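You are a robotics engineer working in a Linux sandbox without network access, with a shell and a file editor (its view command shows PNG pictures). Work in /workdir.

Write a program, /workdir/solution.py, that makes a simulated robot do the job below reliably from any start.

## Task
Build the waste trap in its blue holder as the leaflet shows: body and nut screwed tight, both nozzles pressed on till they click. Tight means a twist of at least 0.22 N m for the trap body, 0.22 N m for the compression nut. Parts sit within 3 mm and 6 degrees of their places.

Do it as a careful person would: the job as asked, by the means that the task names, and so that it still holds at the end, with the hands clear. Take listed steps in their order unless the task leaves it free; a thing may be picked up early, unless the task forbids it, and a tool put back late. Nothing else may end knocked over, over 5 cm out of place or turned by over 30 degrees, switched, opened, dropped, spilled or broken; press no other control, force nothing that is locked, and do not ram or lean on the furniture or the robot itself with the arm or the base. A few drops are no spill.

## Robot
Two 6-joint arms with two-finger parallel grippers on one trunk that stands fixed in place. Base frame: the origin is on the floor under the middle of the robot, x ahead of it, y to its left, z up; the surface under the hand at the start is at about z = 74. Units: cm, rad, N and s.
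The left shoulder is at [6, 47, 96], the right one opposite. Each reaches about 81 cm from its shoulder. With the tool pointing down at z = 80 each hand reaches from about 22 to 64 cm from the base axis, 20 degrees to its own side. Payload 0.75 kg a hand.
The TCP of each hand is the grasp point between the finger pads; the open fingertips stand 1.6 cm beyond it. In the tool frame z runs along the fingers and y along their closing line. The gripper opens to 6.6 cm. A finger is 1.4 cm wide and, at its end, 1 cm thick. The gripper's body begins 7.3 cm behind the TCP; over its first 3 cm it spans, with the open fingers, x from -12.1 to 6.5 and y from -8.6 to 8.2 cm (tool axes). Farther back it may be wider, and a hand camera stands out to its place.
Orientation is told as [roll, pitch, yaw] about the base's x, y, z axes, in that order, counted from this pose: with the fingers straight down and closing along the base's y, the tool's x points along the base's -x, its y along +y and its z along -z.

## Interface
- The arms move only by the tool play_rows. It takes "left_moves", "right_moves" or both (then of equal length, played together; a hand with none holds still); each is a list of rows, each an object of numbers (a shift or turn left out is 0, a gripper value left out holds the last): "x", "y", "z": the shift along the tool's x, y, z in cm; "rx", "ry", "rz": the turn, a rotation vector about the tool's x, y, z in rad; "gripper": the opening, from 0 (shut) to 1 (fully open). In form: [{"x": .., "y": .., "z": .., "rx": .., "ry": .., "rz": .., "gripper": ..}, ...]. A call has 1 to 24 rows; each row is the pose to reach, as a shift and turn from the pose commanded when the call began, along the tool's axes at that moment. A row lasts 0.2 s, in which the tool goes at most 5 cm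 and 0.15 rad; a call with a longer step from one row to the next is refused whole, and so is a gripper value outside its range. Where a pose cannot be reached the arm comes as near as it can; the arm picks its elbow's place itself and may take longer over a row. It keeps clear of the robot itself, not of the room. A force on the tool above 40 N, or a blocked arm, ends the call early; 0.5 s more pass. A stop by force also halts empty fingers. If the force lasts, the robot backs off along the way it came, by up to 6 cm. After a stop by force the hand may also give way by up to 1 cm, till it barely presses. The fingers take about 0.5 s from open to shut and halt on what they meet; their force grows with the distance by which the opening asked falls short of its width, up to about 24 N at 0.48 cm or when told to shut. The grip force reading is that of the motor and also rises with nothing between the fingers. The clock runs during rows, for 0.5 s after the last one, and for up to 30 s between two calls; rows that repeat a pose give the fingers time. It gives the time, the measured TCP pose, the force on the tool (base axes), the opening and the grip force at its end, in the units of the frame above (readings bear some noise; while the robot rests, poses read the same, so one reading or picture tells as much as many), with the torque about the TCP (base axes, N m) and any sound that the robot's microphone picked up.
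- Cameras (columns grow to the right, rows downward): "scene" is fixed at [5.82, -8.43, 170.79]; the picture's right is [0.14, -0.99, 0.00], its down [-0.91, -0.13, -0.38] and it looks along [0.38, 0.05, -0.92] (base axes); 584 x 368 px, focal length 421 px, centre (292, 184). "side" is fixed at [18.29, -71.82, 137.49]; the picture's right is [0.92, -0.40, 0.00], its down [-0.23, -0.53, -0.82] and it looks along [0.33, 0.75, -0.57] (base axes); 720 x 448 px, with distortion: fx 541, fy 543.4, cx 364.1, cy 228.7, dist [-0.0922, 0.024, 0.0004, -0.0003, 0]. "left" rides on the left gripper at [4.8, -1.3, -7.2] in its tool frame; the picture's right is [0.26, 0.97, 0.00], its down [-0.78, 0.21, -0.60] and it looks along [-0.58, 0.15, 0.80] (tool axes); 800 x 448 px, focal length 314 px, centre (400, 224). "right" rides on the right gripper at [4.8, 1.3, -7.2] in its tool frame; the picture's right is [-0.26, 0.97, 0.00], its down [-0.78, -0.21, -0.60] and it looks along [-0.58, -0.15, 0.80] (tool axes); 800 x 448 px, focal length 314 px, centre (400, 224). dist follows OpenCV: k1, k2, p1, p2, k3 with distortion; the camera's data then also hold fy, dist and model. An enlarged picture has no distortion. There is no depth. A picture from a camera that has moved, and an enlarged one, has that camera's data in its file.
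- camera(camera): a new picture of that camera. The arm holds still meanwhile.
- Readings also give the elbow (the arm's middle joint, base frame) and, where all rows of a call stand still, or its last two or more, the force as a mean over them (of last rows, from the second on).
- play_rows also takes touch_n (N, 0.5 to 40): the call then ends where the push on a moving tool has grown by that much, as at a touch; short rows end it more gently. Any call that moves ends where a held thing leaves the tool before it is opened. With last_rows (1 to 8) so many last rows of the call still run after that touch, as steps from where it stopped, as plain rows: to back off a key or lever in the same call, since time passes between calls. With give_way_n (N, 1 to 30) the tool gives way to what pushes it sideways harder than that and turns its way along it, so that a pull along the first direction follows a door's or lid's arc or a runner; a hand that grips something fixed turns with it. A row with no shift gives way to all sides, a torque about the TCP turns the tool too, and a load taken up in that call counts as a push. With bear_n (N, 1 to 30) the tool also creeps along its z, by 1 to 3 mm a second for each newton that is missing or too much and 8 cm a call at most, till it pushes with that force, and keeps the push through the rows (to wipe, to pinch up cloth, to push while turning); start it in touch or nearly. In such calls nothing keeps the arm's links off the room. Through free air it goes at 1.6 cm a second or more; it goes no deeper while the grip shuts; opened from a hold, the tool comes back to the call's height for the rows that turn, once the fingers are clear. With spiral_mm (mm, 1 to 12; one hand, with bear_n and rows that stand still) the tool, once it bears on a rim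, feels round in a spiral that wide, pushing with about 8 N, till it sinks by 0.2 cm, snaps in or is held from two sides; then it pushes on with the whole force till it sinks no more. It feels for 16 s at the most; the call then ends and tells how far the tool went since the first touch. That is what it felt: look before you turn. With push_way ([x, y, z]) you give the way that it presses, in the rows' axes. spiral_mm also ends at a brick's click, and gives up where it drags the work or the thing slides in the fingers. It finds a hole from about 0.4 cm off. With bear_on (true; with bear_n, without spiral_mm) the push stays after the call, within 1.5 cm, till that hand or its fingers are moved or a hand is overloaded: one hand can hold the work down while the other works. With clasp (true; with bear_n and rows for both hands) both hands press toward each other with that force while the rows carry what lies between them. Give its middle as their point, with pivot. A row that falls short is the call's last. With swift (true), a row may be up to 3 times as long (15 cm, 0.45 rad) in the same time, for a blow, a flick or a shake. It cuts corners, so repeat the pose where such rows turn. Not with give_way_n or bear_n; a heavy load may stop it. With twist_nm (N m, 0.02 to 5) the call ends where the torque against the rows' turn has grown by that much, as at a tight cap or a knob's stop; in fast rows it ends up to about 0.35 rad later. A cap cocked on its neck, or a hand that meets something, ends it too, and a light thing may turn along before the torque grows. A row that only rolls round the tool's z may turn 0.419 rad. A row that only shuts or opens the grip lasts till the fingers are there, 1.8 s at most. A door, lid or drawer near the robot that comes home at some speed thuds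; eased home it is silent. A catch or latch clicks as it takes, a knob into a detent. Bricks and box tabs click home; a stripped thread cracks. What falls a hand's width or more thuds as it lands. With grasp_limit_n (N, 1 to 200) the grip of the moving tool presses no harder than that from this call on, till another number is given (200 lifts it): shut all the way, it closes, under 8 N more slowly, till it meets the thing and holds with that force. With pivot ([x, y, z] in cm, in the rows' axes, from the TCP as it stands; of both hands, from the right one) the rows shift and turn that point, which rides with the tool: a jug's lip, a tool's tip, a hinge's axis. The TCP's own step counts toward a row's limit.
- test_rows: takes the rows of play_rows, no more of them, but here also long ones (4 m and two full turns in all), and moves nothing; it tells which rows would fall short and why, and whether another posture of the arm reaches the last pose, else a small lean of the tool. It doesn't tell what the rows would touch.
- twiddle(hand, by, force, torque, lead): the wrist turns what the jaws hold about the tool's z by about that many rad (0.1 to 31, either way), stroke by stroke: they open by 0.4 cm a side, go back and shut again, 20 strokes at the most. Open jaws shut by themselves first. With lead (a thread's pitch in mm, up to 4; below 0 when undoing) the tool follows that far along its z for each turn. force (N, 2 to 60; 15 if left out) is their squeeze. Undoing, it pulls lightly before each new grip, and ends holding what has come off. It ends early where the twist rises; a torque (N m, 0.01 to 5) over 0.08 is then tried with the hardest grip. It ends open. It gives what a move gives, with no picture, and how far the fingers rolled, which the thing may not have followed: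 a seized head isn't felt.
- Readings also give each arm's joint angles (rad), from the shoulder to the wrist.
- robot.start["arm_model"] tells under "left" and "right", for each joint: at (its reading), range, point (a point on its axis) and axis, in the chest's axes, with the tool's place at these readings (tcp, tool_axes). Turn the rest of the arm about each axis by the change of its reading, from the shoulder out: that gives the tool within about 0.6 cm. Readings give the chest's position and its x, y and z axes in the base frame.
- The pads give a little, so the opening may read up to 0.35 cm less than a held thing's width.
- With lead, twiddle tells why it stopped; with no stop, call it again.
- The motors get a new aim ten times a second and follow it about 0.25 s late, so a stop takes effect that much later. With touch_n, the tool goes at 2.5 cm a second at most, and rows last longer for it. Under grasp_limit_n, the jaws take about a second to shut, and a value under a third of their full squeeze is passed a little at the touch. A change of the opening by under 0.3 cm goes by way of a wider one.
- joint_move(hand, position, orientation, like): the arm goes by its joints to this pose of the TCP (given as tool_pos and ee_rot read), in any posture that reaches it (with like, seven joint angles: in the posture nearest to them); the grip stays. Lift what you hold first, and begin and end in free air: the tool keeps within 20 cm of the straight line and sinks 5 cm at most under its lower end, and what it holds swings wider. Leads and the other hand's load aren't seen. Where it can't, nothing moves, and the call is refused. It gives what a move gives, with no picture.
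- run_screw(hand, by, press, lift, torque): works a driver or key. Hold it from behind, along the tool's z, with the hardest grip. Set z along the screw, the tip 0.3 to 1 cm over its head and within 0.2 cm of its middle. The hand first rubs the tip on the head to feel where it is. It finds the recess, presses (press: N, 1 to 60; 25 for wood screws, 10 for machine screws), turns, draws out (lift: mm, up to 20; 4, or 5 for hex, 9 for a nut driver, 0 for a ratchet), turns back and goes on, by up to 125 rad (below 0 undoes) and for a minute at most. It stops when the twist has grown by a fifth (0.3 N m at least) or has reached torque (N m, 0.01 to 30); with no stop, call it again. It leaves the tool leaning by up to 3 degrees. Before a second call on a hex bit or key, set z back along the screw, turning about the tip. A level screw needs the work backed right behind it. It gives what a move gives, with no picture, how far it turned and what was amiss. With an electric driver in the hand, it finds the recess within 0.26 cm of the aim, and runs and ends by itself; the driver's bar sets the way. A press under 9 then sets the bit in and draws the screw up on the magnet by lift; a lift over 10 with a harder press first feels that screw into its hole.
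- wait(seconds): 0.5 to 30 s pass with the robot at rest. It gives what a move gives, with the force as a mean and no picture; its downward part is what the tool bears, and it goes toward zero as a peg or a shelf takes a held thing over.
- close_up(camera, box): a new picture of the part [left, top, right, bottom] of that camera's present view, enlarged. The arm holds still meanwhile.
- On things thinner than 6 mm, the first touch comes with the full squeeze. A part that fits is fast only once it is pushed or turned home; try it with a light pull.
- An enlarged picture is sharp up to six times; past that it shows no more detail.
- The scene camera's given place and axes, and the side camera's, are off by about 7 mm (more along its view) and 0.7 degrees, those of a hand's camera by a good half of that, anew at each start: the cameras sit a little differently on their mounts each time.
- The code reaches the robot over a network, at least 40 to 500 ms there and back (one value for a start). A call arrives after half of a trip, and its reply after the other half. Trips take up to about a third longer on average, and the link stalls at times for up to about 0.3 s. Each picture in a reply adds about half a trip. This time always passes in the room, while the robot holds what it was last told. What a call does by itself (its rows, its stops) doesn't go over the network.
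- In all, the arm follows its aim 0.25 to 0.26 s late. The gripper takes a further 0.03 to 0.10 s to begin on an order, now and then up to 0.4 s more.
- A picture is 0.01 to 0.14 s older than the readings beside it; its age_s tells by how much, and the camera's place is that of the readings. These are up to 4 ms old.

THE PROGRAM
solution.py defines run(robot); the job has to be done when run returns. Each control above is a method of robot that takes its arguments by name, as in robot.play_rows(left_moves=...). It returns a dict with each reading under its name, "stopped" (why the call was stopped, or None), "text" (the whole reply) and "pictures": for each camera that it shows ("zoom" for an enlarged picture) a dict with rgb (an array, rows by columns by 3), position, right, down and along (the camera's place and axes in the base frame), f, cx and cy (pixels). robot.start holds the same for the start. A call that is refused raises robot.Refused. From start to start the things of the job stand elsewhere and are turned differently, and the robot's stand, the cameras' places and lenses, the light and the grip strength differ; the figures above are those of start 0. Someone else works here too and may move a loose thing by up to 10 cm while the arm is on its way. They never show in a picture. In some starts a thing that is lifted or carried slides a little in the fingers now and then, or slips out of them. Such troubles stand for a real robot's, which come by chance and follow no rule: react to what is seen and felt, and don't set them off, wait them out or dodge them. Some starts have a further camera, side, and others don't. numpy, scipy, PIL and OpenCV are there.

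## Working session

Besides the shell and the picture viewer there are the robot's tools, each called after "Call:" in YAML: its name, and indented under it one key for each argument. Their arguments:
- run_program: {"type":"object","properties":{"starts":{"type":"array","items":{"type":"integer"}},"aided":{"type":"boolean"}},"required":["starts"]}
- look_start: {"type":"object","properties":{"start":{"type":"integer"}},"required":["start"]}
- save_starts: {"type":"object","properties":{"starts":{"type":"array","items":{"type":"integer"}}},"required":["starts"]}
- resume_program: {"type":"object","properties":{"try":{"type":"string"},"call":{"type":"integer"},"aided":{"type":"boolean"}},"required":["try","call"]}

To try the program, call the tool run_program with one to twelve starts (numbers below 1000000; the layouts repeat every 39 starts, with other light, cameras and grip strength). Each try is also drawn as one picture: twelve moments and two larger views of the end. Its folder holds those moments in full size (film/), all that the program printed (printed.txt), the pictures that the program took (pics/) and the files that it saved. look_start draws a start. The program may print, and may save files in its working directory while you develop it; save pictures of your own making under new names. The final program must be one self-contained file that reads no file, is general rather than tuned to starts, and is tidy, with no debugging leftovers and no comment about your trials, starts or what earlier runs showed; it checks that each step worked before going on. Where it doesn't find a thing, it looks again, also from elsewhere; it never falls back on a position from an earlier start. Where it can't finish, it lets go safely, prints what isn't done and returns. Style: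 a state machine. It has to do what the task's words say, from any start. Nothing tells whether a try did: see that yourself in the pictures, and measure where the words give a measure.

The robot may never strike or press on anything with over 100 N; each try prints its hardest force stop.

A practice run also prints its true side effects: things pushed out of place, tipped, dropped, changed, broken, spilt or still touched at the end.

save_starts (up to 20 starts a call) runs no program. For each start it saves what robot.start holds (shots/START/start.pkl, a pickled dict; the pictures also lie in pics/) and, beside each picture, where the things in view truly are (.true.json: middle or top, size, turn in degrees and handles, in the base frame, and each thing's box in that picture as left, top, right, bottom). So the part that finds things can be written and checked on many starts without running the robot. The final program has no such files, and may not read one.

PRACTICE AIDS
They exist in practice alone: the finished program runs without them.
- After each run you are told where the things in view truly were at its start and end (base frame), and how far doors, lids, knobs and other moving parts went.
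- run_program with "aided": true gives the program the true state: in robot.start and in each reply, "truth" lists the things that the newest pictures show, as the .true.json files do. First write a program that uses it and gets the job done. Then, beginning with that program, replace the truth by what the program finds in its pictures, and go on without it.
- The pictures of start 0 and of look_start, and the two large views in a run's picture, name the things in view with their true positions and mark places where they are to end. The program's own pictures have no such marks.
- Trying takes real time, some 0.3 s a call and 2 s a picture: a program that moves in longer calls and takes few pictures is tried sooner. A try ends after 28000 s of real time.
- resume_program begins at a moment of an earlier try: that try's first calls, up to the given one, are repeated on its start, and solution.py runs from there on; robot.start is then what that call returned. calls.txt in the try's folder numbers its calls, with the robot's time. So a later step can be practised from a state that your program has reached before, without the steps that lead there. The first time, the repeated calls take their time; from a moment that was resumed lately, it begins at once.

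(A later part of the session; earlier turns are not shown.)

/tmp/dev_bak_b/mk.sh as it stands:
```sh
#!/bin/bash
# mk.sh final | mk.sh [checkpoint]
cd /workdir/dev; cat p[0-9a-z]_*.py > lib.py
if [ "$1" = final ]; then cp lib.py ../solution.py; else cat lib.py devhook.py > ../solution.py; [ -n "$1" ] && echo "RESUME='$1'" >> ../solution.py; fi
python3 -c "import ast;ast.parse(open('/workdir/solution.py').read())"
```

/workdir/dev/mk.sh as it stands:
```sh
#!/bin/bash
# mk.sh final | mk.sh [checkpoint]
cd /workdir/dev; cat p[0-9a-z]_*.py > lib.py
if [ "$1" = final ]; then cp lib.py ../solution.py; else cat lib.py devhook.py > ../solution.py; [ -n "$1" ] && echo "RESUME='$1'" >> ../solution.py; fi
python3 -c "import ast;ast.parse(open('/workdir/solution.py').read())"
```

```bash
cd /workdir/dev; sed -n 1,290p pa_job.py
```

```text
# ---------------------------------------------------------------- the job

SEEN, PATIENCE = 0.2, 10


class Job:
    """The state machine. Each state does its piece of work, checks it, and returns the next state."""

    def __init__(self, robot):
        self.robot = robot
        self.arms = [Arm(robot, side) for side in ("left", "right")]
        self.room = Room(robot, self.arms)
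        self.steps, self.setbacks, self.detours, self.fastened, self.squared = list(STEPS), 0, 0, False, 0
        self.way, self.part, self.arm = Transfer(0.0), None, None

    def run(self, state):
        while state is not None:
            try:
                state = state()
            except (Trouble, self.robot.Refused) as trouble:
                self.setback(trouble)
                state = self.recover if self.setbacks < PATIENCE + 4 else self.report

    def setback(self, reason):
        """Counts a setback, and shuns the way that has led to it."""
        print(f"Setback: {reason}")
        self.setbacks += 1
        if self.way.arm:
            self.way.arm.shunned += self.way.ends

    # -------- where things are

    @property
    def step(self):
        return self.steps[0]

    @property
    def base(self):
        return self.room.named(self.step.base)[0]

    def place(self, height, yaw):
        """The pose of the present step's part with its foot at that height on its base."""
        return self.base.T @ pose((self.step.aside, 0, height), rot_z(yaw - heading(self.base.T)))

    def seating(self, part):
        """A part's pose, counted from the base's foot on the axis of the present step's seat."""
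        return pose((-self.step.aside, 0, 0)) @ inverse(self.base.T) @ part.T

    def height(self):
        return self.seating(self.part)[2, 3]

    def entered(self, part):
        """Whether a part is at least in the mouth of the present step's seat."""
        T = self.seating(part)
        return (part.name == self.step.name and np.linalg.norm(T[:2, 3]) < 0.8 and lean(T) < 0.35
                and self.step.seat - 0.6 < T[2, 3] < self.step.entry + 0.15)

    def needs_screwing(self):
        return self.step.fastening == "thread" and not self.fastened

    def home(self):
        """Whether the part sits as deep and as straight as pushing it can bring it."""
        if self.step.fastening == "click":
            return self.fastened
        deep = self.step.rest if self.needs_screwing() else self.step.seat
        return self.entered(self.part) and self.height() < deep + 0.25 and lean(self.seating(self.part)) < 0.1

    def skew(self, step, part):
        """By how much a part is turned from the nearest of a step's yaws."""
        return min(wrap(heading(part.T) - heading(self.room.holder.T) - np.array(step.yaws)), key=abs)

    def aim(self, height):
        """The tool pose that holds the part over its seat, with its foot at that height on its base."""
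        return self.place(height, heading(self.way.goal)) @ inverse(self.part.local)

    def nearest_arm(self, point):
        return min(self.arms, key=lambda arm: np.linalg.norm(point - arm.linkage.shoulder))

    # -------- planning

    def planner(self, thing, others=None):
        return Planner(self.arms, self.room.holder, thing, self.room.obstacles(thing) if others is None else others)

    def put_aside(self, thing, *shunned):
        return best_of(self.planner(thing).stagings(self.nearest_arm(self.base.middle).linkage.shoulder, *shunned))

    def make_room(self):
        """The transfer that takes a part away which the body's outlet would hit, or the grown trap box in."""
        room, levels = self.room, {"holder": 0.0}
        swept = [Thing("body", self.place(self.step.seat, yaw)) for yaw in TURNS]
        grown = room.obstacles(*room.spare())
        for step in STEPS:
            for thing in room.loose(step.name) if step.name != "body" else ():
                if (distance := np.linalg.norm(thing.middle - self.base.middle)) < 20:
                    may_lean = thing.name in RINGS and not thing.sure and distance < 14
                    later = self.planner(thing, grown).picks[0][0] - may_lean if gap(thing, swept) > 0.8 else -np.inf
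                    if later < -1.0 and (way := self.put_aside(thing)).score > later + 0.4:
                        return way
            levels[step.name] = levels[step.base] + step.seat
            grown.append(Thing(step.name, room.holder.T @ pose(R=rot_z(ACROSS)) @ pose((step.aside, 0, levels[step.name]))))
        return None

    def unblock(self, thing, goals, shoulder):
        """The transfer that takes a part away which is in the way of the hand at a thing."""
        room = self.room
        free = self.planner(thing, room.obstacles(*room.spare())).plan(goals, shoulder)
        blockers = [other for other in room.spare() if free.arm and other is not thing and
                    pick_ease(free.arm, thing, free.hold, [other]) < pick_ease(free.arm, thing, free.hold, []) - 1]
        way = best_of(self.put_aside(other, thing.middle, carry(free.ends[0], -12 * UP)) for other in blockers)
        way.score = min(way.score, free.score) - DETOUR
        return way

    def plan(self):
        """Finds the next transfer: the part to its seat, or first it or another one to a free spot."""
        step, things, turn = self.step, self.room.loose(self.step.name), heading(self.room.holder.T)
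        goals = [(0.0, self.place(step.rest, turn + yaw)) for yaw in step.yaws]
        shoulder, may_detour = self.nearest_arm(goals[0][1][:3, 3]).linkage.shoulder, self.detours < 6
        if entered := [thing for thing in things if self.entered(thing)]:
            skew = self.skew(step, entered[0]) if step.name in ("bottom", "pipe") else 0.0
            way = self.planner(entered[0]).direct([(0.0, self.place(step.rest, heading(entered[0].T) - skew))])
        elif not (way := step.name == "body" and may_detour and self.make_room()):
            planners = [self.planner(thing) for thing in things]
            way = best_of(planner.direct(goals) for planner in planners)
            if way.score < AWKWARD and may_detour:
                way = best_of(planner.plan(goals, shoulder) for planner in planners)
            if way.score < AWKWARD - DETOUR and may_detour:
                way = best_of([way] + [self.unblock(thing, goals, shoulder) for thing in things])
        if not np.isfinite(way.score):
            raise Trouble(f"there is no way to grip the {step.name}")
        self.way, self.part, self.arm = way, way.thing, way.arm

    # -------- pieces of work that several states share

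    def travel(self, arm, T=None):
        """Takes a hand to a pose, or home, clear of everything. The other hand goes home first."""
        for mover in sorted(self.arms, key=lambda other: other is arm):
            q = mover.joints(T) if mover is arm and T is not None else mover.home
            if q is None or not mover.linkage.allows(q):
                raise Trouble("a place is out of reach")
            if np.abs(q - mover.q).max() > (0.1 if q is mover.home else 0.0):
                stops = route(mover, q, self.room.obstacles(mover.held))
                if stops is None:
                    raise Trouble("there is no clear way")
                mover.sweep(*stops)

    def sight(self, *doubt):
        """Looks at the resting part, and tells whether it is as known. If not, notes what the picture shows."""
        part, room = self.part, self.room
        part.doubt(*doubt)
        view = room.look(self.arm, part)
        merit = room.pin(view, part)
        if merit < 0.35 or not part.sure and not self.entered(part):
            reach = np.array([[-1], [1]]) * (2 if merit > SEEN else 13)
            others = [thing for thing in room.in_sight() if thing is not part]
            score, found = find(view, part.name, *(part.middle[:2] + reach), room.without(part), part.name in room.tumbled)
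            if score > FOUND and agreement(view, found, others + [found]) > merit + 0.08:
                room.things[room.things.index(part)], found.sure = found, True
                return False
        if merit < SEEN:
            room.things.remove(part)
            self.arm.shunned += self.way.ends[:1]
        part.sure = True
        return merit >= SEEN

    def face(self, thing):
        """Takes a hand to where its camera sees a part from near and aslant. Tells whether there is such a place."""
        arm = self.nearest_arm(thing.middle)
        self.part, self.arm = thing, arm
        for pitch, turn in itertools.product((0.55, 0.2), (0, 0.5, -0.5, 1.0, -1.0)):
            R = hand_axes(arm.linkage.bearing(thing.middle) + turn, pitch)
            T = pose(thing.middle - 10 * R[:, 2], R)
            if ease(arm, shifted(T, -2 * UP), OPEN, self.room.obstacles(), 4 * UP) > -0.8:
                self.travel(arm, T)
                return True
        return False

    def study(self, bottom):
        """Finds how the hexagon under the trap bottom is turned."""
        bottom.doubt(0.5, 0.05, 0.02, 0.01)
        view = self.room.look(self.arm, bottom)
        bottom.local = bottom.local @ pose(R=rot_z(hexagon_turn(view, bottom, self.room.in_sight())))

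    def regard(self, with_seat):
        """Looks at the part, and maybe at what it is built on. Gives the part's agreement with the picture."""
        room, bottom = self.room, self.room.named("bottom")[:1]
        stack = [thing for thing in bottom + [self.base] if with_seat and thing.built]
        for thing in stack:
            thing.doubt(*((0.1, 0.01, 0.006) if thing in bottom else (0.03, 0.01, 0.004)), 0.05)
        view = room.look(self.arm, self.part, *stack)
        if stack and self.base.name == "pipe":
            room.pin(view, self.base)
        return room.pin(view, self.part)

    def feel(self, with_seat=False):
        """Looks how the part sits in the fingers. On its way to the seat it must show clearly."""
        self.part.loosen(self.arm.tool.T @ pose(PINCH), [0.15, 0.05, 0.15, 0.01, 0.04, 0.04])
        if self.regard(with_seat) < 0.15 and not self.way.detour:
            raise Trouble(f"the {self.part.name} doesn't show between the fingers")

    def grip(self, width):
        """Shuts the fingers on the part, which centres and squares it between the pads."""
        arm, part = self.arm, self.part
        arm.stay(0.0)
        if abs(arm.opening + 0.1 - width) > 0.35:
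            raise Trouble(f"the fingers haven't got the {part.name} as they should")
        part.hang(arm.tool)
        arm.held, arm.held_width = part, width
        axis = part.local[:3, 2]
        middle = carry(part.local, UP * carry(inverse(part.local), PINCH))
        square = swing(axis, axis * [1, 0, 1])
        part.local = pose(middle * [1, 0, 1] - square @ middle, square) @ part.local

    def let_go(self, parent=None):
        """Takes the push off and opens the fingers a little."""
        arm = self.arm
        arm.play([arm.q], touching=True)
        self.part.hang(parent)
        arm.held = None
        arm.stay(min(arm.held_width + 0.8, OPEN))

    def over_tips(self, T):
        """How far the part's top stands above the fingertips at the tool pose T."""
        return carry(self.part.T, self.part.solid.corners)[:, 2].max() - carry(T, 1.6 * UP)[2]

    def withdraw(self):
        """Takes the fingers off the part. The robot halts a move once as the part leaves them."""
        arm = self.arm
        clear = shifted(arm.tool.T, (self.over_tips(arm.tool.T) + 2.5) * away(arm.tool.T))
        try:
            arm.move(clear, 0.7)
        except Trouble:
            arm.move(clear, 0.7)
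        arm.stay(OPEN)

    def lift(self):
        """Raises the held part a little, and right out of its seat."""
        rise = self.step.entry + 2.0 - self.height() if self.entered(self.part) else 2.0
        self.arm.move(shifted(self.arm.tool.T, rise * UP), 0.6)

    # -------- the states

    def survey(self):
        """Finds the things with the scene camera, and ties both hands to them."""
        room = self.room
        for arm in self.arms:
            arm.sweep(arm.home)
        room.holder, room.things = None, []
        view = room.overview()
        room.revise(view)
        for arm in self.arms:
            side = np.sign(arm.linkage.shoulder[1])
            aside = side * (24 - 4 * (self.setbacks % 3)) - room.holder.T[1, 3] / 2
            arm.sweep(arm.joints(self.lookout(arm, aside)))
        room.calibrate(view)
        return self.choose

    def lookout(self, arm, aside):
        point = self.room.holder.T[:3, 3] + (-12, aside, 28)
        return pose(point, hand_axes(arm.linkage.bearing(point), 0.33))

    def search(self):
        """Looks over the bench anew; for a part that is still missing, also with the hands' cameras."""
        room = self.room
        self.travel(self.arms[0])
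        room.revise(room.overview())
        for aside in (20, 4, -4, -20):
            if not room.loose(self.step.name):
                arm = self.arms[aside < 0]
                self.travel(arm, self.lookout(arm, aside))
                room.search(room.look(arm), self.step.name)
        if not room.loose(self.step.name):
            raise Trouble(f"the {self.step.name} is nowhere to be seen")
        return self.choose

    def choose(self):
        """Decides what to take next, and how."""
        if not self.steps or self.setbacks >= PATIENCE:
            return self.finish
        if not (things := self.room.loose(self.step.name)):
            return self.search
        for thing in things:
            unknown = thing.name in self.room.tumbled and not thing.sure and not self.entered(thing)
            if unknown and self.face(thing) and not self.sight(0.8, 0.1, 0.05, 0.1):
                return self.rethink
            if thing.name == "bottom" and lean(thing.T) < 0.3 and self.face(thing):
                self.study(thing)
        self.plan()
        return self.fetch
```

```bash
cd /workdir/dev; sed -n 291,510p pa_job.py; cat devhook.py
```

```text
    def fetch(self):
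        """Comes down on the part, looking twice on the way, and lifts it."""
        arm, part, hold = self.arm, self.part, self.way.hold
        others, back = self.room.obstacles(part), away(part.T @ hold.T)
        planned, turn = pick_ease(arm, part, hold, others), 0.02 if part.name == "bottom" else 0.1
        if ease(arm, shifted(part.T @ hold.T, 5 * back), OPEN, others, 0 * UP) < -1.0:
            arm.stay(hold.wide)
        self.travel(arm, shifted(part.T @ hold.T, 5 * back))
        if not self.sight(0.5, 0.05, 0.05, turn) or pick_ease(arm, part, hold, others) < planned - 0.7:
            return self.rethink
        arm.move(shifted(part.T @ hold.T, (self.over_tips(part.T @ hold.T) + 1) * back), 1.0, opening=hold.wide)
        if not self.sight(0.2, 0.03, 0.03, turn / 2):
            return self.rethink
        if self.step is not PIPE and self.entered(part) and self.home():
            self.withdraw()
            return self.advance
        arm.move(part.T @ hold.T, 0.5)
        arm.settle(part.T @ hold.T, PINCH, 0.12, 0.12, 4)
        if np.linalg.norm(arm.miss(part.T @ hold.T, PINCH)) > 0.5:
            raise Trouble(f"the fingers don't get round the {part.name}")
        self.grip(hold.width)
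        if self.entered(part):
            arm.move(self.aim(self.height()), 0.3, touching=True)
            return self.insert
        arm.move(shifted(arm.tool.T, 2.8 * UP), 0.7)
        self.feel()
        return self.set_down if self.way.detour else self.hover

    def rethink(self):
        """Plans anew, since the part isn't quite as it was thought to be."""
        self.setbacks += 0.5
        return self.choose

    def set_down(self):
        """Puts the part on a free spot of the table."""
        arm, part = self.arm, self.part
        self.detours += 1
        self.travel(arm, shifted(self.way.goal, 3 * UP) @ inverse(part.local))
        self.feel()
        arm.move(shifted(self.way.goal, 0.6 * UP) @ inverse(part.local), 0.7)
        for depth in (0.15, 0.3, 0.45, 0.6):
            arm.move(shifted(self.way.goal, -depth * UP) @ inverse(part.local), 0.25, touching=True)
            if part.T[2, 3] < self.way.goal[2, 3] + 0.08:
                break
        self.let_go()
        self.withdraw()
        part.local, part.sure = settled(part.name, part.T), lean(part.T) < 0.15
        self.sight(0.3, 0.05, 0.03, 0.1)
        return self.choose

    def hover(self):
        """Brings the part over its seat, and measures both in one picture."""
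        arm, entry = self.arm, self.step.entry
        self.travel(arm, self.aim(entry + 2.0))
        self.feel(True)
        arm.move(self.aim(entry + 1.1), 0.6)
        self.feel(True)
        arm.settle(self.aim(entry + 1.0), self.part.local[:3, 3], 0.08, 0.4, 3)
        return self.insert

    def insert(self):
        """Works the part down to its rest stroke by stroke, with a growing wobble where it sticks."""
        arm, step, stalls = self.arm, self.step, 0
        arm.clicked, arm.trim = False, np.zeros(6)
        while (height := self.height()) > step.rest + 0.12 and not (step.fastening == "click" and arm.clicked):
            if stalls == (2 if height < min(step.rest + 0.35, step.caught) else 5):
                return self.stuck
            depth = min(step.stride, height - step.rest + 0.35) + 0.25 * stalls if height < step.caught else 0.5 + 0.1 * stalls
            arm.stroke(self.aim(height - depth), stalls)
            stalls = stalls + 1 if self.height() > height - 0.1 else 0
        return self.press if step.fastening == "click" else self.release

    def stuck(self):
        """Looks at a part that goes no deeper. From a rim it is lifted, and now and then gripped anew."""
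        self.feel(True)
        on_rim = self.height() > self.step.entry - 0.2 and np.linalg.norm(self.seating(self.part)[:2, 3]) > 0.2
        if self.height() < self.step.caught and not on_rim:
            return self.press if self.step.fastening == "click" else self.release
        self.lift()
        self.setback(f"the {self.part.name} doesn't go in")
        return self.hover if self.setbacks % 3 < 2 and self.setbacks < PATIENCE else self.recover

    def press(self):
        """Presses harder and harder till the part clicks."""
        for depth in np.arange(0.7, 3.0, 0.3):
            if not self.arm.clicked:
                self.arm.stroke(self.aim(self.height() - depth))
        return self.release

    def release(self):
        """Lets go of the part on its seat."""
        self.let_go(self.base)
        self.withdraw()
        self.fastened = self.fastened or self.step.fastening == "click" and self.arm.clicked
        return self.check

    def check(self):
        """Looks whether the part sits as it should. If not, it is taken in hand again."""
        step, part = self.step, self.part
        height = step.seat if self.fastened else np.clip(part.local[2, 3], step.seat, step.entry)
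        part.local = pose((step.aside, 0, height), rot_z(heading(part.local)))
        part.doubt(0.1, 0.3, 0.02, 0.1)
        if self.regard(True) < SEEN and not self.fastened:
            self.room.things.remove(part)
            self.room.tumbled.add(part.name)
            raise Trouble(f"the {part.name} isn't at its place")
        if not self.home():
            self.fastened = False
            self.setback(f"the {part.name} isn't home yet")
            return self.choose
        return self.advance

    def advance(self):
        """Goes on from a part that is in. A pipe that the work has turned is squared before the next step."""
        self.part.hang(self.base)
        if self.needs_screwing():
            return self.screw
        self.part.built = True
        self.steps.pop(0)
        self.setbacks, self.detours, self.fastened = 0, 0, False
        for arm in self.arms:
            arm.shunned.clear()
        for pipe in self.room.named("pipe"):
            if pipe.built and self.squared < 5 and abs(self.skew(PIPE, pipe)) > (0.12 if self.steps[1:] else 0.035):
                pipe.built, self.squared = False, self.squared + 1
                self.steps.insert(0, PIPE)
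        return self.choose

    def coaxial(self, roll, rise=0.0):
        """The tool pose that grips the part along its axis with the last joint at that angle."""
        T = self.part.T @ pose(UP * (GRIPS[self.part.name][1] + 1.6 + rise), DOWN)
        if (q := self.arm.joints(T)) is None:
            raise Trouble("the thread is out of reach")
        return self.arm.true(np.r_[q[:5], roll])

    def wind(self, angle, rate):
        """Turns the last joint clockwise and follows the thread down. Tells whether the twist rose."""
        arm, count = self.arm, int(abs(angle) / rate) + 1
        change = arm.joints(shifted(arm.tool.T, -UP * THREAD_PITCH * angle / (2 * np.pi))) - arm.q
        change[5] = -arm.linkage.sense * angle
        commands = [arm.q + arm.lead + change * k / count for k in range(1, count + 1)]
        return not arm.command(commands, twist_nm=0.12 if angle > 0 else 1.0) or arm.torque > 0.2

    def tighten(self):
        """Adds torque in small steps, and tells whether it has come up to tight."""
        arm = self.arm
        for _ in range(8):
            if arm.torque < TIGHT:
                arm.command([arm.q + arm.lead - arm.linkage.sense * 0.018 * np.eye(6)[5]] * 2)
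        return arm.torque >= TIGHT

    def screw(self):
        """Turns the part down its thread stroke by stroke, slowly near the end, till it is tight."""
        step, part = self.step, self.part
        arm = self.arm = self.nearest_arm(part.middle)
        sense, turned = -arm.linkage.sense, 0.0
        self.travel(arm, self.coaxial(-2.6 * sense, self.over_tips(self.coaxial(0)) + 0.7))
        for _ in range(7):
            part.doubt(0.05, 0.15, 0.01, 0.2)
            self.room.look(arm, part)
            left = (self.height() - step.seat) / THREAD_PITCH * 2 * np.pi
            brisk = max(min(left, THREAD_ANGLE - turned) - 1.5, left - 4)
            arm.settle(self.coaxial(-2.6 * sense), (0, 0, 0), 0.1, 0.2, 4)
            self.grip(GRIPS[part.name][0])
            arm.move(shifted(arm.tool.T, -0.3 * UP), touching=True)
            while (done := sense * arm.q[5] + 2.6) < 5.1:
                pace = (min(brisk - done, 4.5), 0.2) if brisk - done > 0.5 else (0.8, 0.035)
                if self.wind(min(pace[0], 5.4 - done), pace[1]) and self.tighten():
                    if left - done < 9:
                        self.fastened = True
                        return self.release
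                    self.wind(-sense * arm.q[5] - 2.8, 0.1)
                    raise Trouble(f"the {part.name} binds on its thread")
            turned += done
            self.let_go(self.base)
            arm.stay(OPEN)
            part.local = pose(UP * part.local[2, 3], rot_z(heading(part.local)))
            arm.move(self.coaxial(arm.q[5], 0.8), 0.5)
            arm.sweep(np.r_[arm.q[:5], -2.6 * sense])
        raise Trouble(f"the {part.name} doesn't get tight")

    def recover(self):
        """Frees the hand after a setback."""
        arm, room = self.arm, self.room
        if arm is None:
            return self.survey if self.setbacks < PATIENCE else self.report
        if arm.held and arm.opening < 0.5 * arm.held_width:
            arm.held.hang(None)
            if not self.entered(arm.held):
                room.things.remove(arm.held)
                room.tumbled.add(arm.held.name)
            arm.held = None
        if arm.held and self.entered(arm.held) and self.height() < self.step.caught:
            return self.release
        if arm.held:
            self.lift()
            part, hold = arm.held, self.way.hold
            back = Transfer(HOPELESS, part, arm, hold, self.way.ends[0] @ inverse(hold.T), True)
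            planner = Planner(self.arms, room.holder, part, room.obstacles(part), [(0.0, arm, hold)])
            self.way = best_of(planner.stagings(arm.linkage.shoulder) + [back])
            return self.set_down
        arm.stay(min(arm.opening + 1.5, OPEN))
        arm.move(shifted(arm.tool.T, 4 * away(arm.tool.T)), 0.8)
        arm.stay(OPEN)
        return self.search if self.setbacks < PATIENCE else self.finish

    def finish(self):
        self.travel(self.arms[0])
        return self.report

    def report(self):
        print("Not done: " + ", ".join(step.name for step in self.steps) if self.steps else "The trap is built.")


def run(robot):
    job = Job(robot)
    job.run(job.survey)


# ================================================================ DEV ONLY
import pickle, time, os, sys, traceback
NAME={'trap bottom':'bottom','crumb catcher':'catcher','large seal':'seal','cone washer':'cone','inlet pipe':'pipe','check valve':'valve','inlet washer':'washer','trap body':'body','compression nut':'nut','hose nozzle':'nozzle','parts board':'board'}
np.set_printoptions(precision=2,suppress=True,linewidth=200)
JOB=[None]
class Proxy:
    def __init__(s,robot): s.robot=robot; s.n=0; s.start=robot.start; s.Refused=robot.Refused; s.truth=robot.start.get('truth'); s.t=0
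    def __getstate__(s): return dict(n=s.n,start=dict(s.start,pictures={k:dict(p,rgb=np.zeros(p['rgb'].shape[:2]+(0,))) for k,p in s.start['pictures'].items()}),truth=None,t=s.t)
    def __getattr__(s,k):
        if k.startswith('__') or k=='robot': raise AttributeError(k)
        def call(**kw):
            r=getattr(s.robot,k)(**kw); s.n+=1; s.t=r.get('time',s.t)
            if r.get('truth'): s.truth=r['truth']
            if k not in('camera','close_up'):
                lines=[l for l in r['text'].split('\n') if not l.startswith(('left','right','chest','time','stopped','stops so far'))]
                if lines or r['stopped']: log(f'   ! [{s.n}] {(r["stopped"] or "").split("; the commanded")[0]} | '+' '.join(lines)[:300])
            return r
        return call
def log(*a):
    with open('log.txt','a') as f: __builtins__['print'](*a,file=f) if isinstance(__builtins__,dict) else __builtins__.print(*a,file=f)
def print(*a): log('>>',*a); sys.stdout.write(' '.join(map(str,a))+'\n')
def draw(view,room,tag,spacing=5.0):
    im=np.clip(view.rgb[:,:,::-1],0,255).astype(np.uint8).copy()
    for t in room:
        o=Outline(view,t,room,spacing)
        for p in o.pixels:
            q=p.round().astype(int); im[q[1],q[0]]=(0,255,255) if hasattr(t,'name') else (255,0,255)
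    cv2.imwrite(f'v_{tag}.jpg',im,[cv2.IMWRITE_JPEG_QUALITY,90])
def tw(x): return f'{x[:3]} {np.degrees(x[3:]).round(1)}'
def wrapped(cls,name):
    def deco(f):
        old=getattr(cls,name); g=lambda self,*a,**k: f(old,self,*a,**k); g.__name__=name; setattr(cls,name,g)
    return deco
@wrapped(Room,'look')
def _(old,self,arm,*a):
    f0,l0=arm.faults.copy(),arm.local_fault.copy(); before={t:t.local for t in self.things}
    view=old(self,arm,*a); d=twist(inverse(arm.model(arm.q,f0)@untwist(l0))@arm.tool.T)
    draw(view,self.in_sight(),f'{self.robot.n:03d}')
    mv={t:twist(inverse(before[t])@t.local) for t in self.things}
    log(f'  . look {self.robot.n} {arm.side[0]} {tw(d)}', ' '.join(f'{t.name}{tw(m)}' for t,m in mv.items() if np.linalg.norm(m[:3])>.12 or np.linalg.norm(m[3:5])>.02))
    return view
@wrapped(Room,'pin')
def _(old,self,view,t):
    T=t.T; a=agreement(view,t,self.in_sight()); m=old(self,view,t)
    if m!=a: draw(view,self.in_sight(),f'{self.robot.n:03d}')
    log(f'  {"." if m==a and m>.3 else "?"} pin {t.name} {a:.2f}'+(f' -> {m:.2f} moved {t.T[:3,3]-T[:3,3]} lean {np.degrees(lean(T)):.0f}->{np.degrees(lean(t.T)):.0f}' if m!=a else ''))
    return m
@wrapped(Room,'search')
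def _(old,self,view,name,*a):
    t=old(self,view,name,*a)
    if t is None or JOB[0].arm is not None or lean(t.T)>.2: log(f'  search {name}:',t and f'{t.middle} lean {np.degrees(lean(t.T)):.0f}')
    return t
@wrapped(Room,'revise')
def _(old,self,view):
    old(self,view); draw(view,self.things,f'{self.robot.n:03d}',4)
def where():
    j=JOB[0]; T=j.seating(j.part); a=j.arm
    return f'{T[:3,3]} lean {np.degrees(lean(T)):.1f} yaw {np.degrees(heading(j.part.T)):.0f} F {a.force.round()} op {a.opening}'
def truth():
    j=JOB[0]
    if j.robot.truth: log('  . truth',' '.join(f"{NAME[u['name']]} {np.round(np.array(u['centre'][:2])-j.room.holder.T[:2,3],1)} {u['foot_top_z'][0]} t{u['tilt']} y{u['yaw']:.0f};" for u in j.robot.truth if u['name'] in NAME and np.linalg.norm(u['centre'][:2]-j.room.holder.T[:2,3])<6 and u['centre'][2]>76))
@wrapped(Arm,'play')
def _(old,self,path,*a,**k):
    r=old(self,path,*a,**k)
    if k.get('touching') and len(path)>1 and JOB[0].steps: log('  . touch',where())
    return r
@wrapped(Job,'grip')
def _(old,self,w):
    miss=self.arm.miss(self.part.T@self.way.hold.T,PINCH)
    try: old(self,w)
    finally: log(f'  . grip {self.arm.opening} of {w}',miss)
@wrapped(Job,'wind')
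def _(old,self,angle,rate):
    q=self.arm.q[5]; r=old(self,angle,rate); log(f'  . wind {angle:.2f} got {abs(self.arm.q[5]-q):.2f} M {self.arm.torque:.2f}',where()); return r
@wrapped(Job,'tighten')
def _(old,self):
    q=self.arm.q[5]; r=old(self); log(f'  tighten {r} by {abs(self.arm.q[5]-q):.3f} M {self.arm.torque:.2f}',where()); return r
def state(name):
    @wrapped(Job,name)
    def _(old,self):
        log(f'{name} [{self.robot.n}] t={self.robot.t:.0f}', self.step.name if self.steps else '')
        if name in('choose','screw') and self.setbacks==0: save(self,name)
        t0=time.process_time(); step=self.steps and self.step; r=old(self)
        if name=='choose' and r==self.fetch:
            w=self.way; log(f'  plan {w.arm.side} score {w.score:.2f} pitch {np.degrees(w.hold.pitch):.0f} detour {w.detour} from {w.thing.middle} lean {np.degrees(lean(w.thing.T)):.0f} {w.thing.name} to {w.goal[:3,3]} lean {np.degrees(lean(w.goal)):.0f} cpu {time.process_time()-t0:.1f}')
        if name=='check':
            T=self.part.local; log(f'  seated {r==self.advance} {step.name} {T[:3,3]-[step.aside,0,0]} lean {np.degrees(lean(T)):.1f} yaw {np.degrees(heading(self.part.T)):.0f} (seat {step.seat})'); truth()
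        if name in('hover','stuck'): log('  . after',where())
        return r
for _n in 'survey search choose fetch set_down hover insert stuck press release check screw recover finish'.split(): state(_n)
DROP=[]; STOP=None; ARMED=[False]; DICE=[None]
@wrapped(Job,'travel')
def _(old,self,arm,T=None):
    ARMED[0]=bool(arm.held and arm.held.name in DROP and T is not None)
    try: old(self,arm,T)
    finally: ARMED[0]=False
@wrapped(Arm,'command')
def _(old,self,commands,opening=None,**o):
    if not(ARMED[0] and self.held): return old(self,commands,opening,**o)
    ARMED[0]=False; DROP.remove(self.held.name); k=min(int(DICE[0].uniform(.15,.75)*len(commands))+1,20); part=commands[:k+3]
    origin=inverse(self.linkage.tool(self.q+self.lead))
    rows=[dict(zip(("x","y","z","rx","ry","rz"),twist(origin@self.linkage.tool(q)).tolist())) for q in part]
    rows[k-1]['gripper']=min((self.held_width+1.2)/OPEN,1)
    self.read(self.robot.play_rows(**{self.side+'_moves':rows})); log('>> PROVOKED drop of',self.held.name,'at',(self.held.middle-JOB[0].room.holder.T[:3,3]).round(1))
    self.stay(0.0); self.opening=0; raise Trouble('provoked')
@wrapped(Job,'advance')
def _(old,self):
    r=old(self); return self.finish if STOP and not any(s.name==STOP for s in self.steps) else r
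def truly(name):
    log('  ? truly',[(np.round(u['centre'],1).tolist(),u['tilt']) for u in JOB[0].robot.truth or () if NAME.get(u['name'])==name])
@wrapped(Room,'revise')
def _(old,self,view):
    old(self,view)
    if JOB[0].arm is not None and JOB[0].steps: truly(JOB[0].step.name)
@wrapped(Job,'sight')
def _(old,self,*a):
    p=self.part; sure=p.sure; r=old(self,*a)
    if not r or (not sure and (p.name in self.room.tumbled or lean(p.T)>.6)):
        log('  ? sight',r,[(t.middle.round(1).tolist(),round(np.degrees(lean(t.T)))) for t in self.room.loose(p.name)]); truly(p.name)
    return r
class Saver(pickle.Pickler):
    def persistent_id(s,o):
        if isinstance(o,type) and globals().get(o.__name__) is o and o.__module__==__name__: return ('g',o.__name__)
        if isinstance(o,Solid):
            for k,v in list(SHAPES.items())+list(FINGERS.items()):
                if v is o: return ('s',k)
        if isinstance(o,Step):
            for k,v in enumerate(STEPS):
                if v is o: return ('t',k)
        if isinstance(o,View): return ('n',0)
class Loader(pickle.Unpickler):
    def persistent_load(s,p): return {'g':lambda k:globals()[k],'s':lambda k:{**SHAPES,**FINGERS}[k],'t':lambda k:STEPS[k],'n':lambda k:None}[p[0]](p[1])
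def save(job,tag):
    for a in job.arms: a.reply={k:v for k,v in a.reply.items() if k!='pictures'}
    with open(f'ck_{job.robot.n:03d}_{tag}.pkl','wb') as f: Saver(f).dump(job)
def compare(job):
    for u in job.robot.truth or ():
        if u['name'] in NAME:
            ts=job.room.named(NAME[u['name']])
            if not ts: log('  MISSING',u['name'],u['centre']); continue
            t=min(ts,key=lambda t:np.linalg.norm(t.middle-u['centre'])); e=t.middle-u['centre']; dl=np.degrees(lean(t.T))-u['tilt']
            log('  '+('BAD' if np.linalg.norm(e)>1.0 or abs(dl)>20 else '.'),t.name,e.round(1),f'lean {np.degrees(lean(t.T)):.0f} true {u["tilt"]}')
def surveyed(robot):
    job=JOB[0]=Job(Proxy(robot)); job.robot.truth=None; seen={}
    old=job.room.calibrate
    def cal(view):
        views=old(view); [draw(v,job.room.in_sight(),f'cal{i}') for i,v in enumerate(views)]; return views
    job.room.calibrate=cal
    job.survey(); del job.room.calibrate; job.robot.truth=robot.camera(camera='scene').get('truth'); compare(job); log('missing',job.room.missing()); save(job,'choose')
def run(robot):
    try:
        if RESUME=='survey': return surveyed(robot)
        if RESUME:
            job=Loader(open(RESUME,'rb')).load(); job.robot.robot=robot; job.robot.Refused=robot.Refused; first=RESUME.rsplit('_',1)[1][:-4]
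        else: job,first=Job(Proxy(robot)),'survey'
        DICE[0]=np.random.default_rng(int(1e4*np.abs(job.robot.start['left_force']).sum()+1e3*np.abs(job.robot.start['pictures']['scene']['position']).sum()))
        if CHOICE: DROP.extend(DICE[0].choice(CHOICE[1],CHOICE[0],replace=False).tolist()); log('drops',DROP)
        JOB[0]=job; job.run(getattr(job,first))
    except Exception: log(traceback.format_exc())
RESUME=None; CHOICE=None
```

```bash
cd /workdir/dev; bash mk.sh; tail -2 ../solution.py; cat smoke.py | head -60; cat br.sh; time timeout 500 python3 smoke.py 0.0 3 2>&1 | tail -15
```

```text
    except Exception: log(traceback.format_exc())
RESUME=None; CHOICE=None
# state machine against a crude kinematic robot: smoke.py FAULTRATE rooms...
exec(open('/workdir/dev/dry.py').read().split("if __name__")[0])
RATE=float(ARGS[0])
class Fake:
    class Refused(Exception): pass
    def __init__(s,j,seed):
        s.j=j; s.dice=np.random.default_rng(seed); s.cmd={a.side:a.q.copy() for a in j.arms}; s.q=dict(s.cmd); s.op={a.side:OPEN for a in j.arms}; s.n=0; s.turned=0; s.rim=False; s.rows=0; s.snapped=set()
    def play_rows(s,left_moves=None,right_moves=None,twist_nm=None):
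        j=s.j; a=j.arms[left_moves is None]; rows=left_moves or right_moves; k=a.side; s.n+=1; s.rows+=len(rows); text=''; M=0; stopped=None
        assert 1<=len(rows)<=24
        T0=a.linkage.tool(s.cmd[k]); last=np.eye(4); q5=s.q[k][5]
        for r in rows:
            D=untwist(np.array([r.get(c,0.) for c in('x','y','z','rx','ry','rz')])); d=twist(inverse(last)@D); last=D
            if np.linalg.norm(d[:3])>5 or np.linalg.norm(d[3:])>(.419 if np.linalg.norm(d[3:5])<.01 else .15): print('   REFUSE',d); raise s.Refused('long row')
            q=a.linkage.solve(T0@D); s.cmd[k]=q; s.q[k]=np.clip(s.q[k],q-DEAD_BAND,q+DEAD_BAND)
        if 'gripper' in r:
            s.op[k]=r['gripper']*OPEN
            if r['gripper']==0: s.op[k]=(GRIPS[j.part.name][0] if sys._getframe(4).f_code.co_name=='screw' else j.way.hold.width)-.1 if s.dice.random()>RATE else 0; s.rim=s.dice.random()<RATE
        if a.held and j.steps and a.held.name==j.step.name:
            if len(rows)>10 and s.dice.random()<RATE/4: s.op[k]=0; stopped='left the tool'
            T=a.linkage.tool(s.q[k]); P=pose((-j.step.aside,0,0))@inverse(j.base.T)@a.true(s.q[k])@a.held.local
            floor=j.step.caught+.1 if s.rim else j.step.rest
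            if j.step.fastening=='thread':
                if twist_nm or s.turned>17: s.turned+=abs(s.q[k][5]-q5)
                floor=max(floor-s.turned*.052,j.step.seat); M=.45*(s.turned>15.5)
            if np.linalg.norm(P[:2,3])<1 and P[2,3]<floor:
                if j.step.fastening=='click' and not s.rim and P[2,3]<floor-1 and len(j.steps) not in s.snapped: text='heard: snap'; s.snapped.add(len(j.steps))
                s.q[k]=a.linkage.solve(shifted(T,(floor-P[2,3])*UP))
        elif j.steps and j.step.fastening!='thread': s.turned=0
        T=a.linkage.tool(s.q[k])
        return {k+'_tool_pos':T[:3,3],k+'_ee_rot':Rotation.from_matrix(T[:3,:3]@DOWN).as_euler('xyz'),k+'_opening':s.op[k],k+'_force':[0,0,0],k+'_moment':[0,0,M],'stopped':stopped,'text':text}
Room.look=lambda s,arm,*a:None
Room.pin=lambda s,v,t:.6 if F.dice.random()>RATE/3 else .1
Room.overview=lambda s:None
hexagon_turn=lambda *a:0.
find=lambda *a:(0,None)
def revise(s,v):
    for n in s.missing():
        t=Thing(n,np.eye(4)); t.local=free_spot(F.j,t,np.eye(3),s.holder.T[:3,3],F.dice,20); s.things.append(t)
Room.revise=revise
for s in map(int,ARGS[1:]):
    j=room(s%25); F=Fake(j,s); j.robot=j.room.robot=F; j.arm=j.arms[0]; j.make_room=lambda:None
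    for a in j.arms: a.robot=F
    j.run(j.choose); print(s,'calls',F.n,'rows',F.rows,flush=True)
#!/bin/bash
# brief: only notable lines with the preceding state line
for s in "${@:2}"; do echo "== $s"; awk '/^[a-z_]+ \[[0-9]+\]/{st=$1 $2 $4; next} /^>>|^  \? |seated False|detour True|^  search|Traceback|Error|^   ! .*stopped in.*(force|left the|block)/{l=st" "$0; gsub(/ +/," ",l); k=$0; if(k!=last) print substr(l,1,170); last=k}' /workdir/runs/$1_start$s/log.txt; done
The trap is built.
3 calls 287 rows 1954
real	0m21.423s
user	0m21.478s
sys	0m0.097s
```

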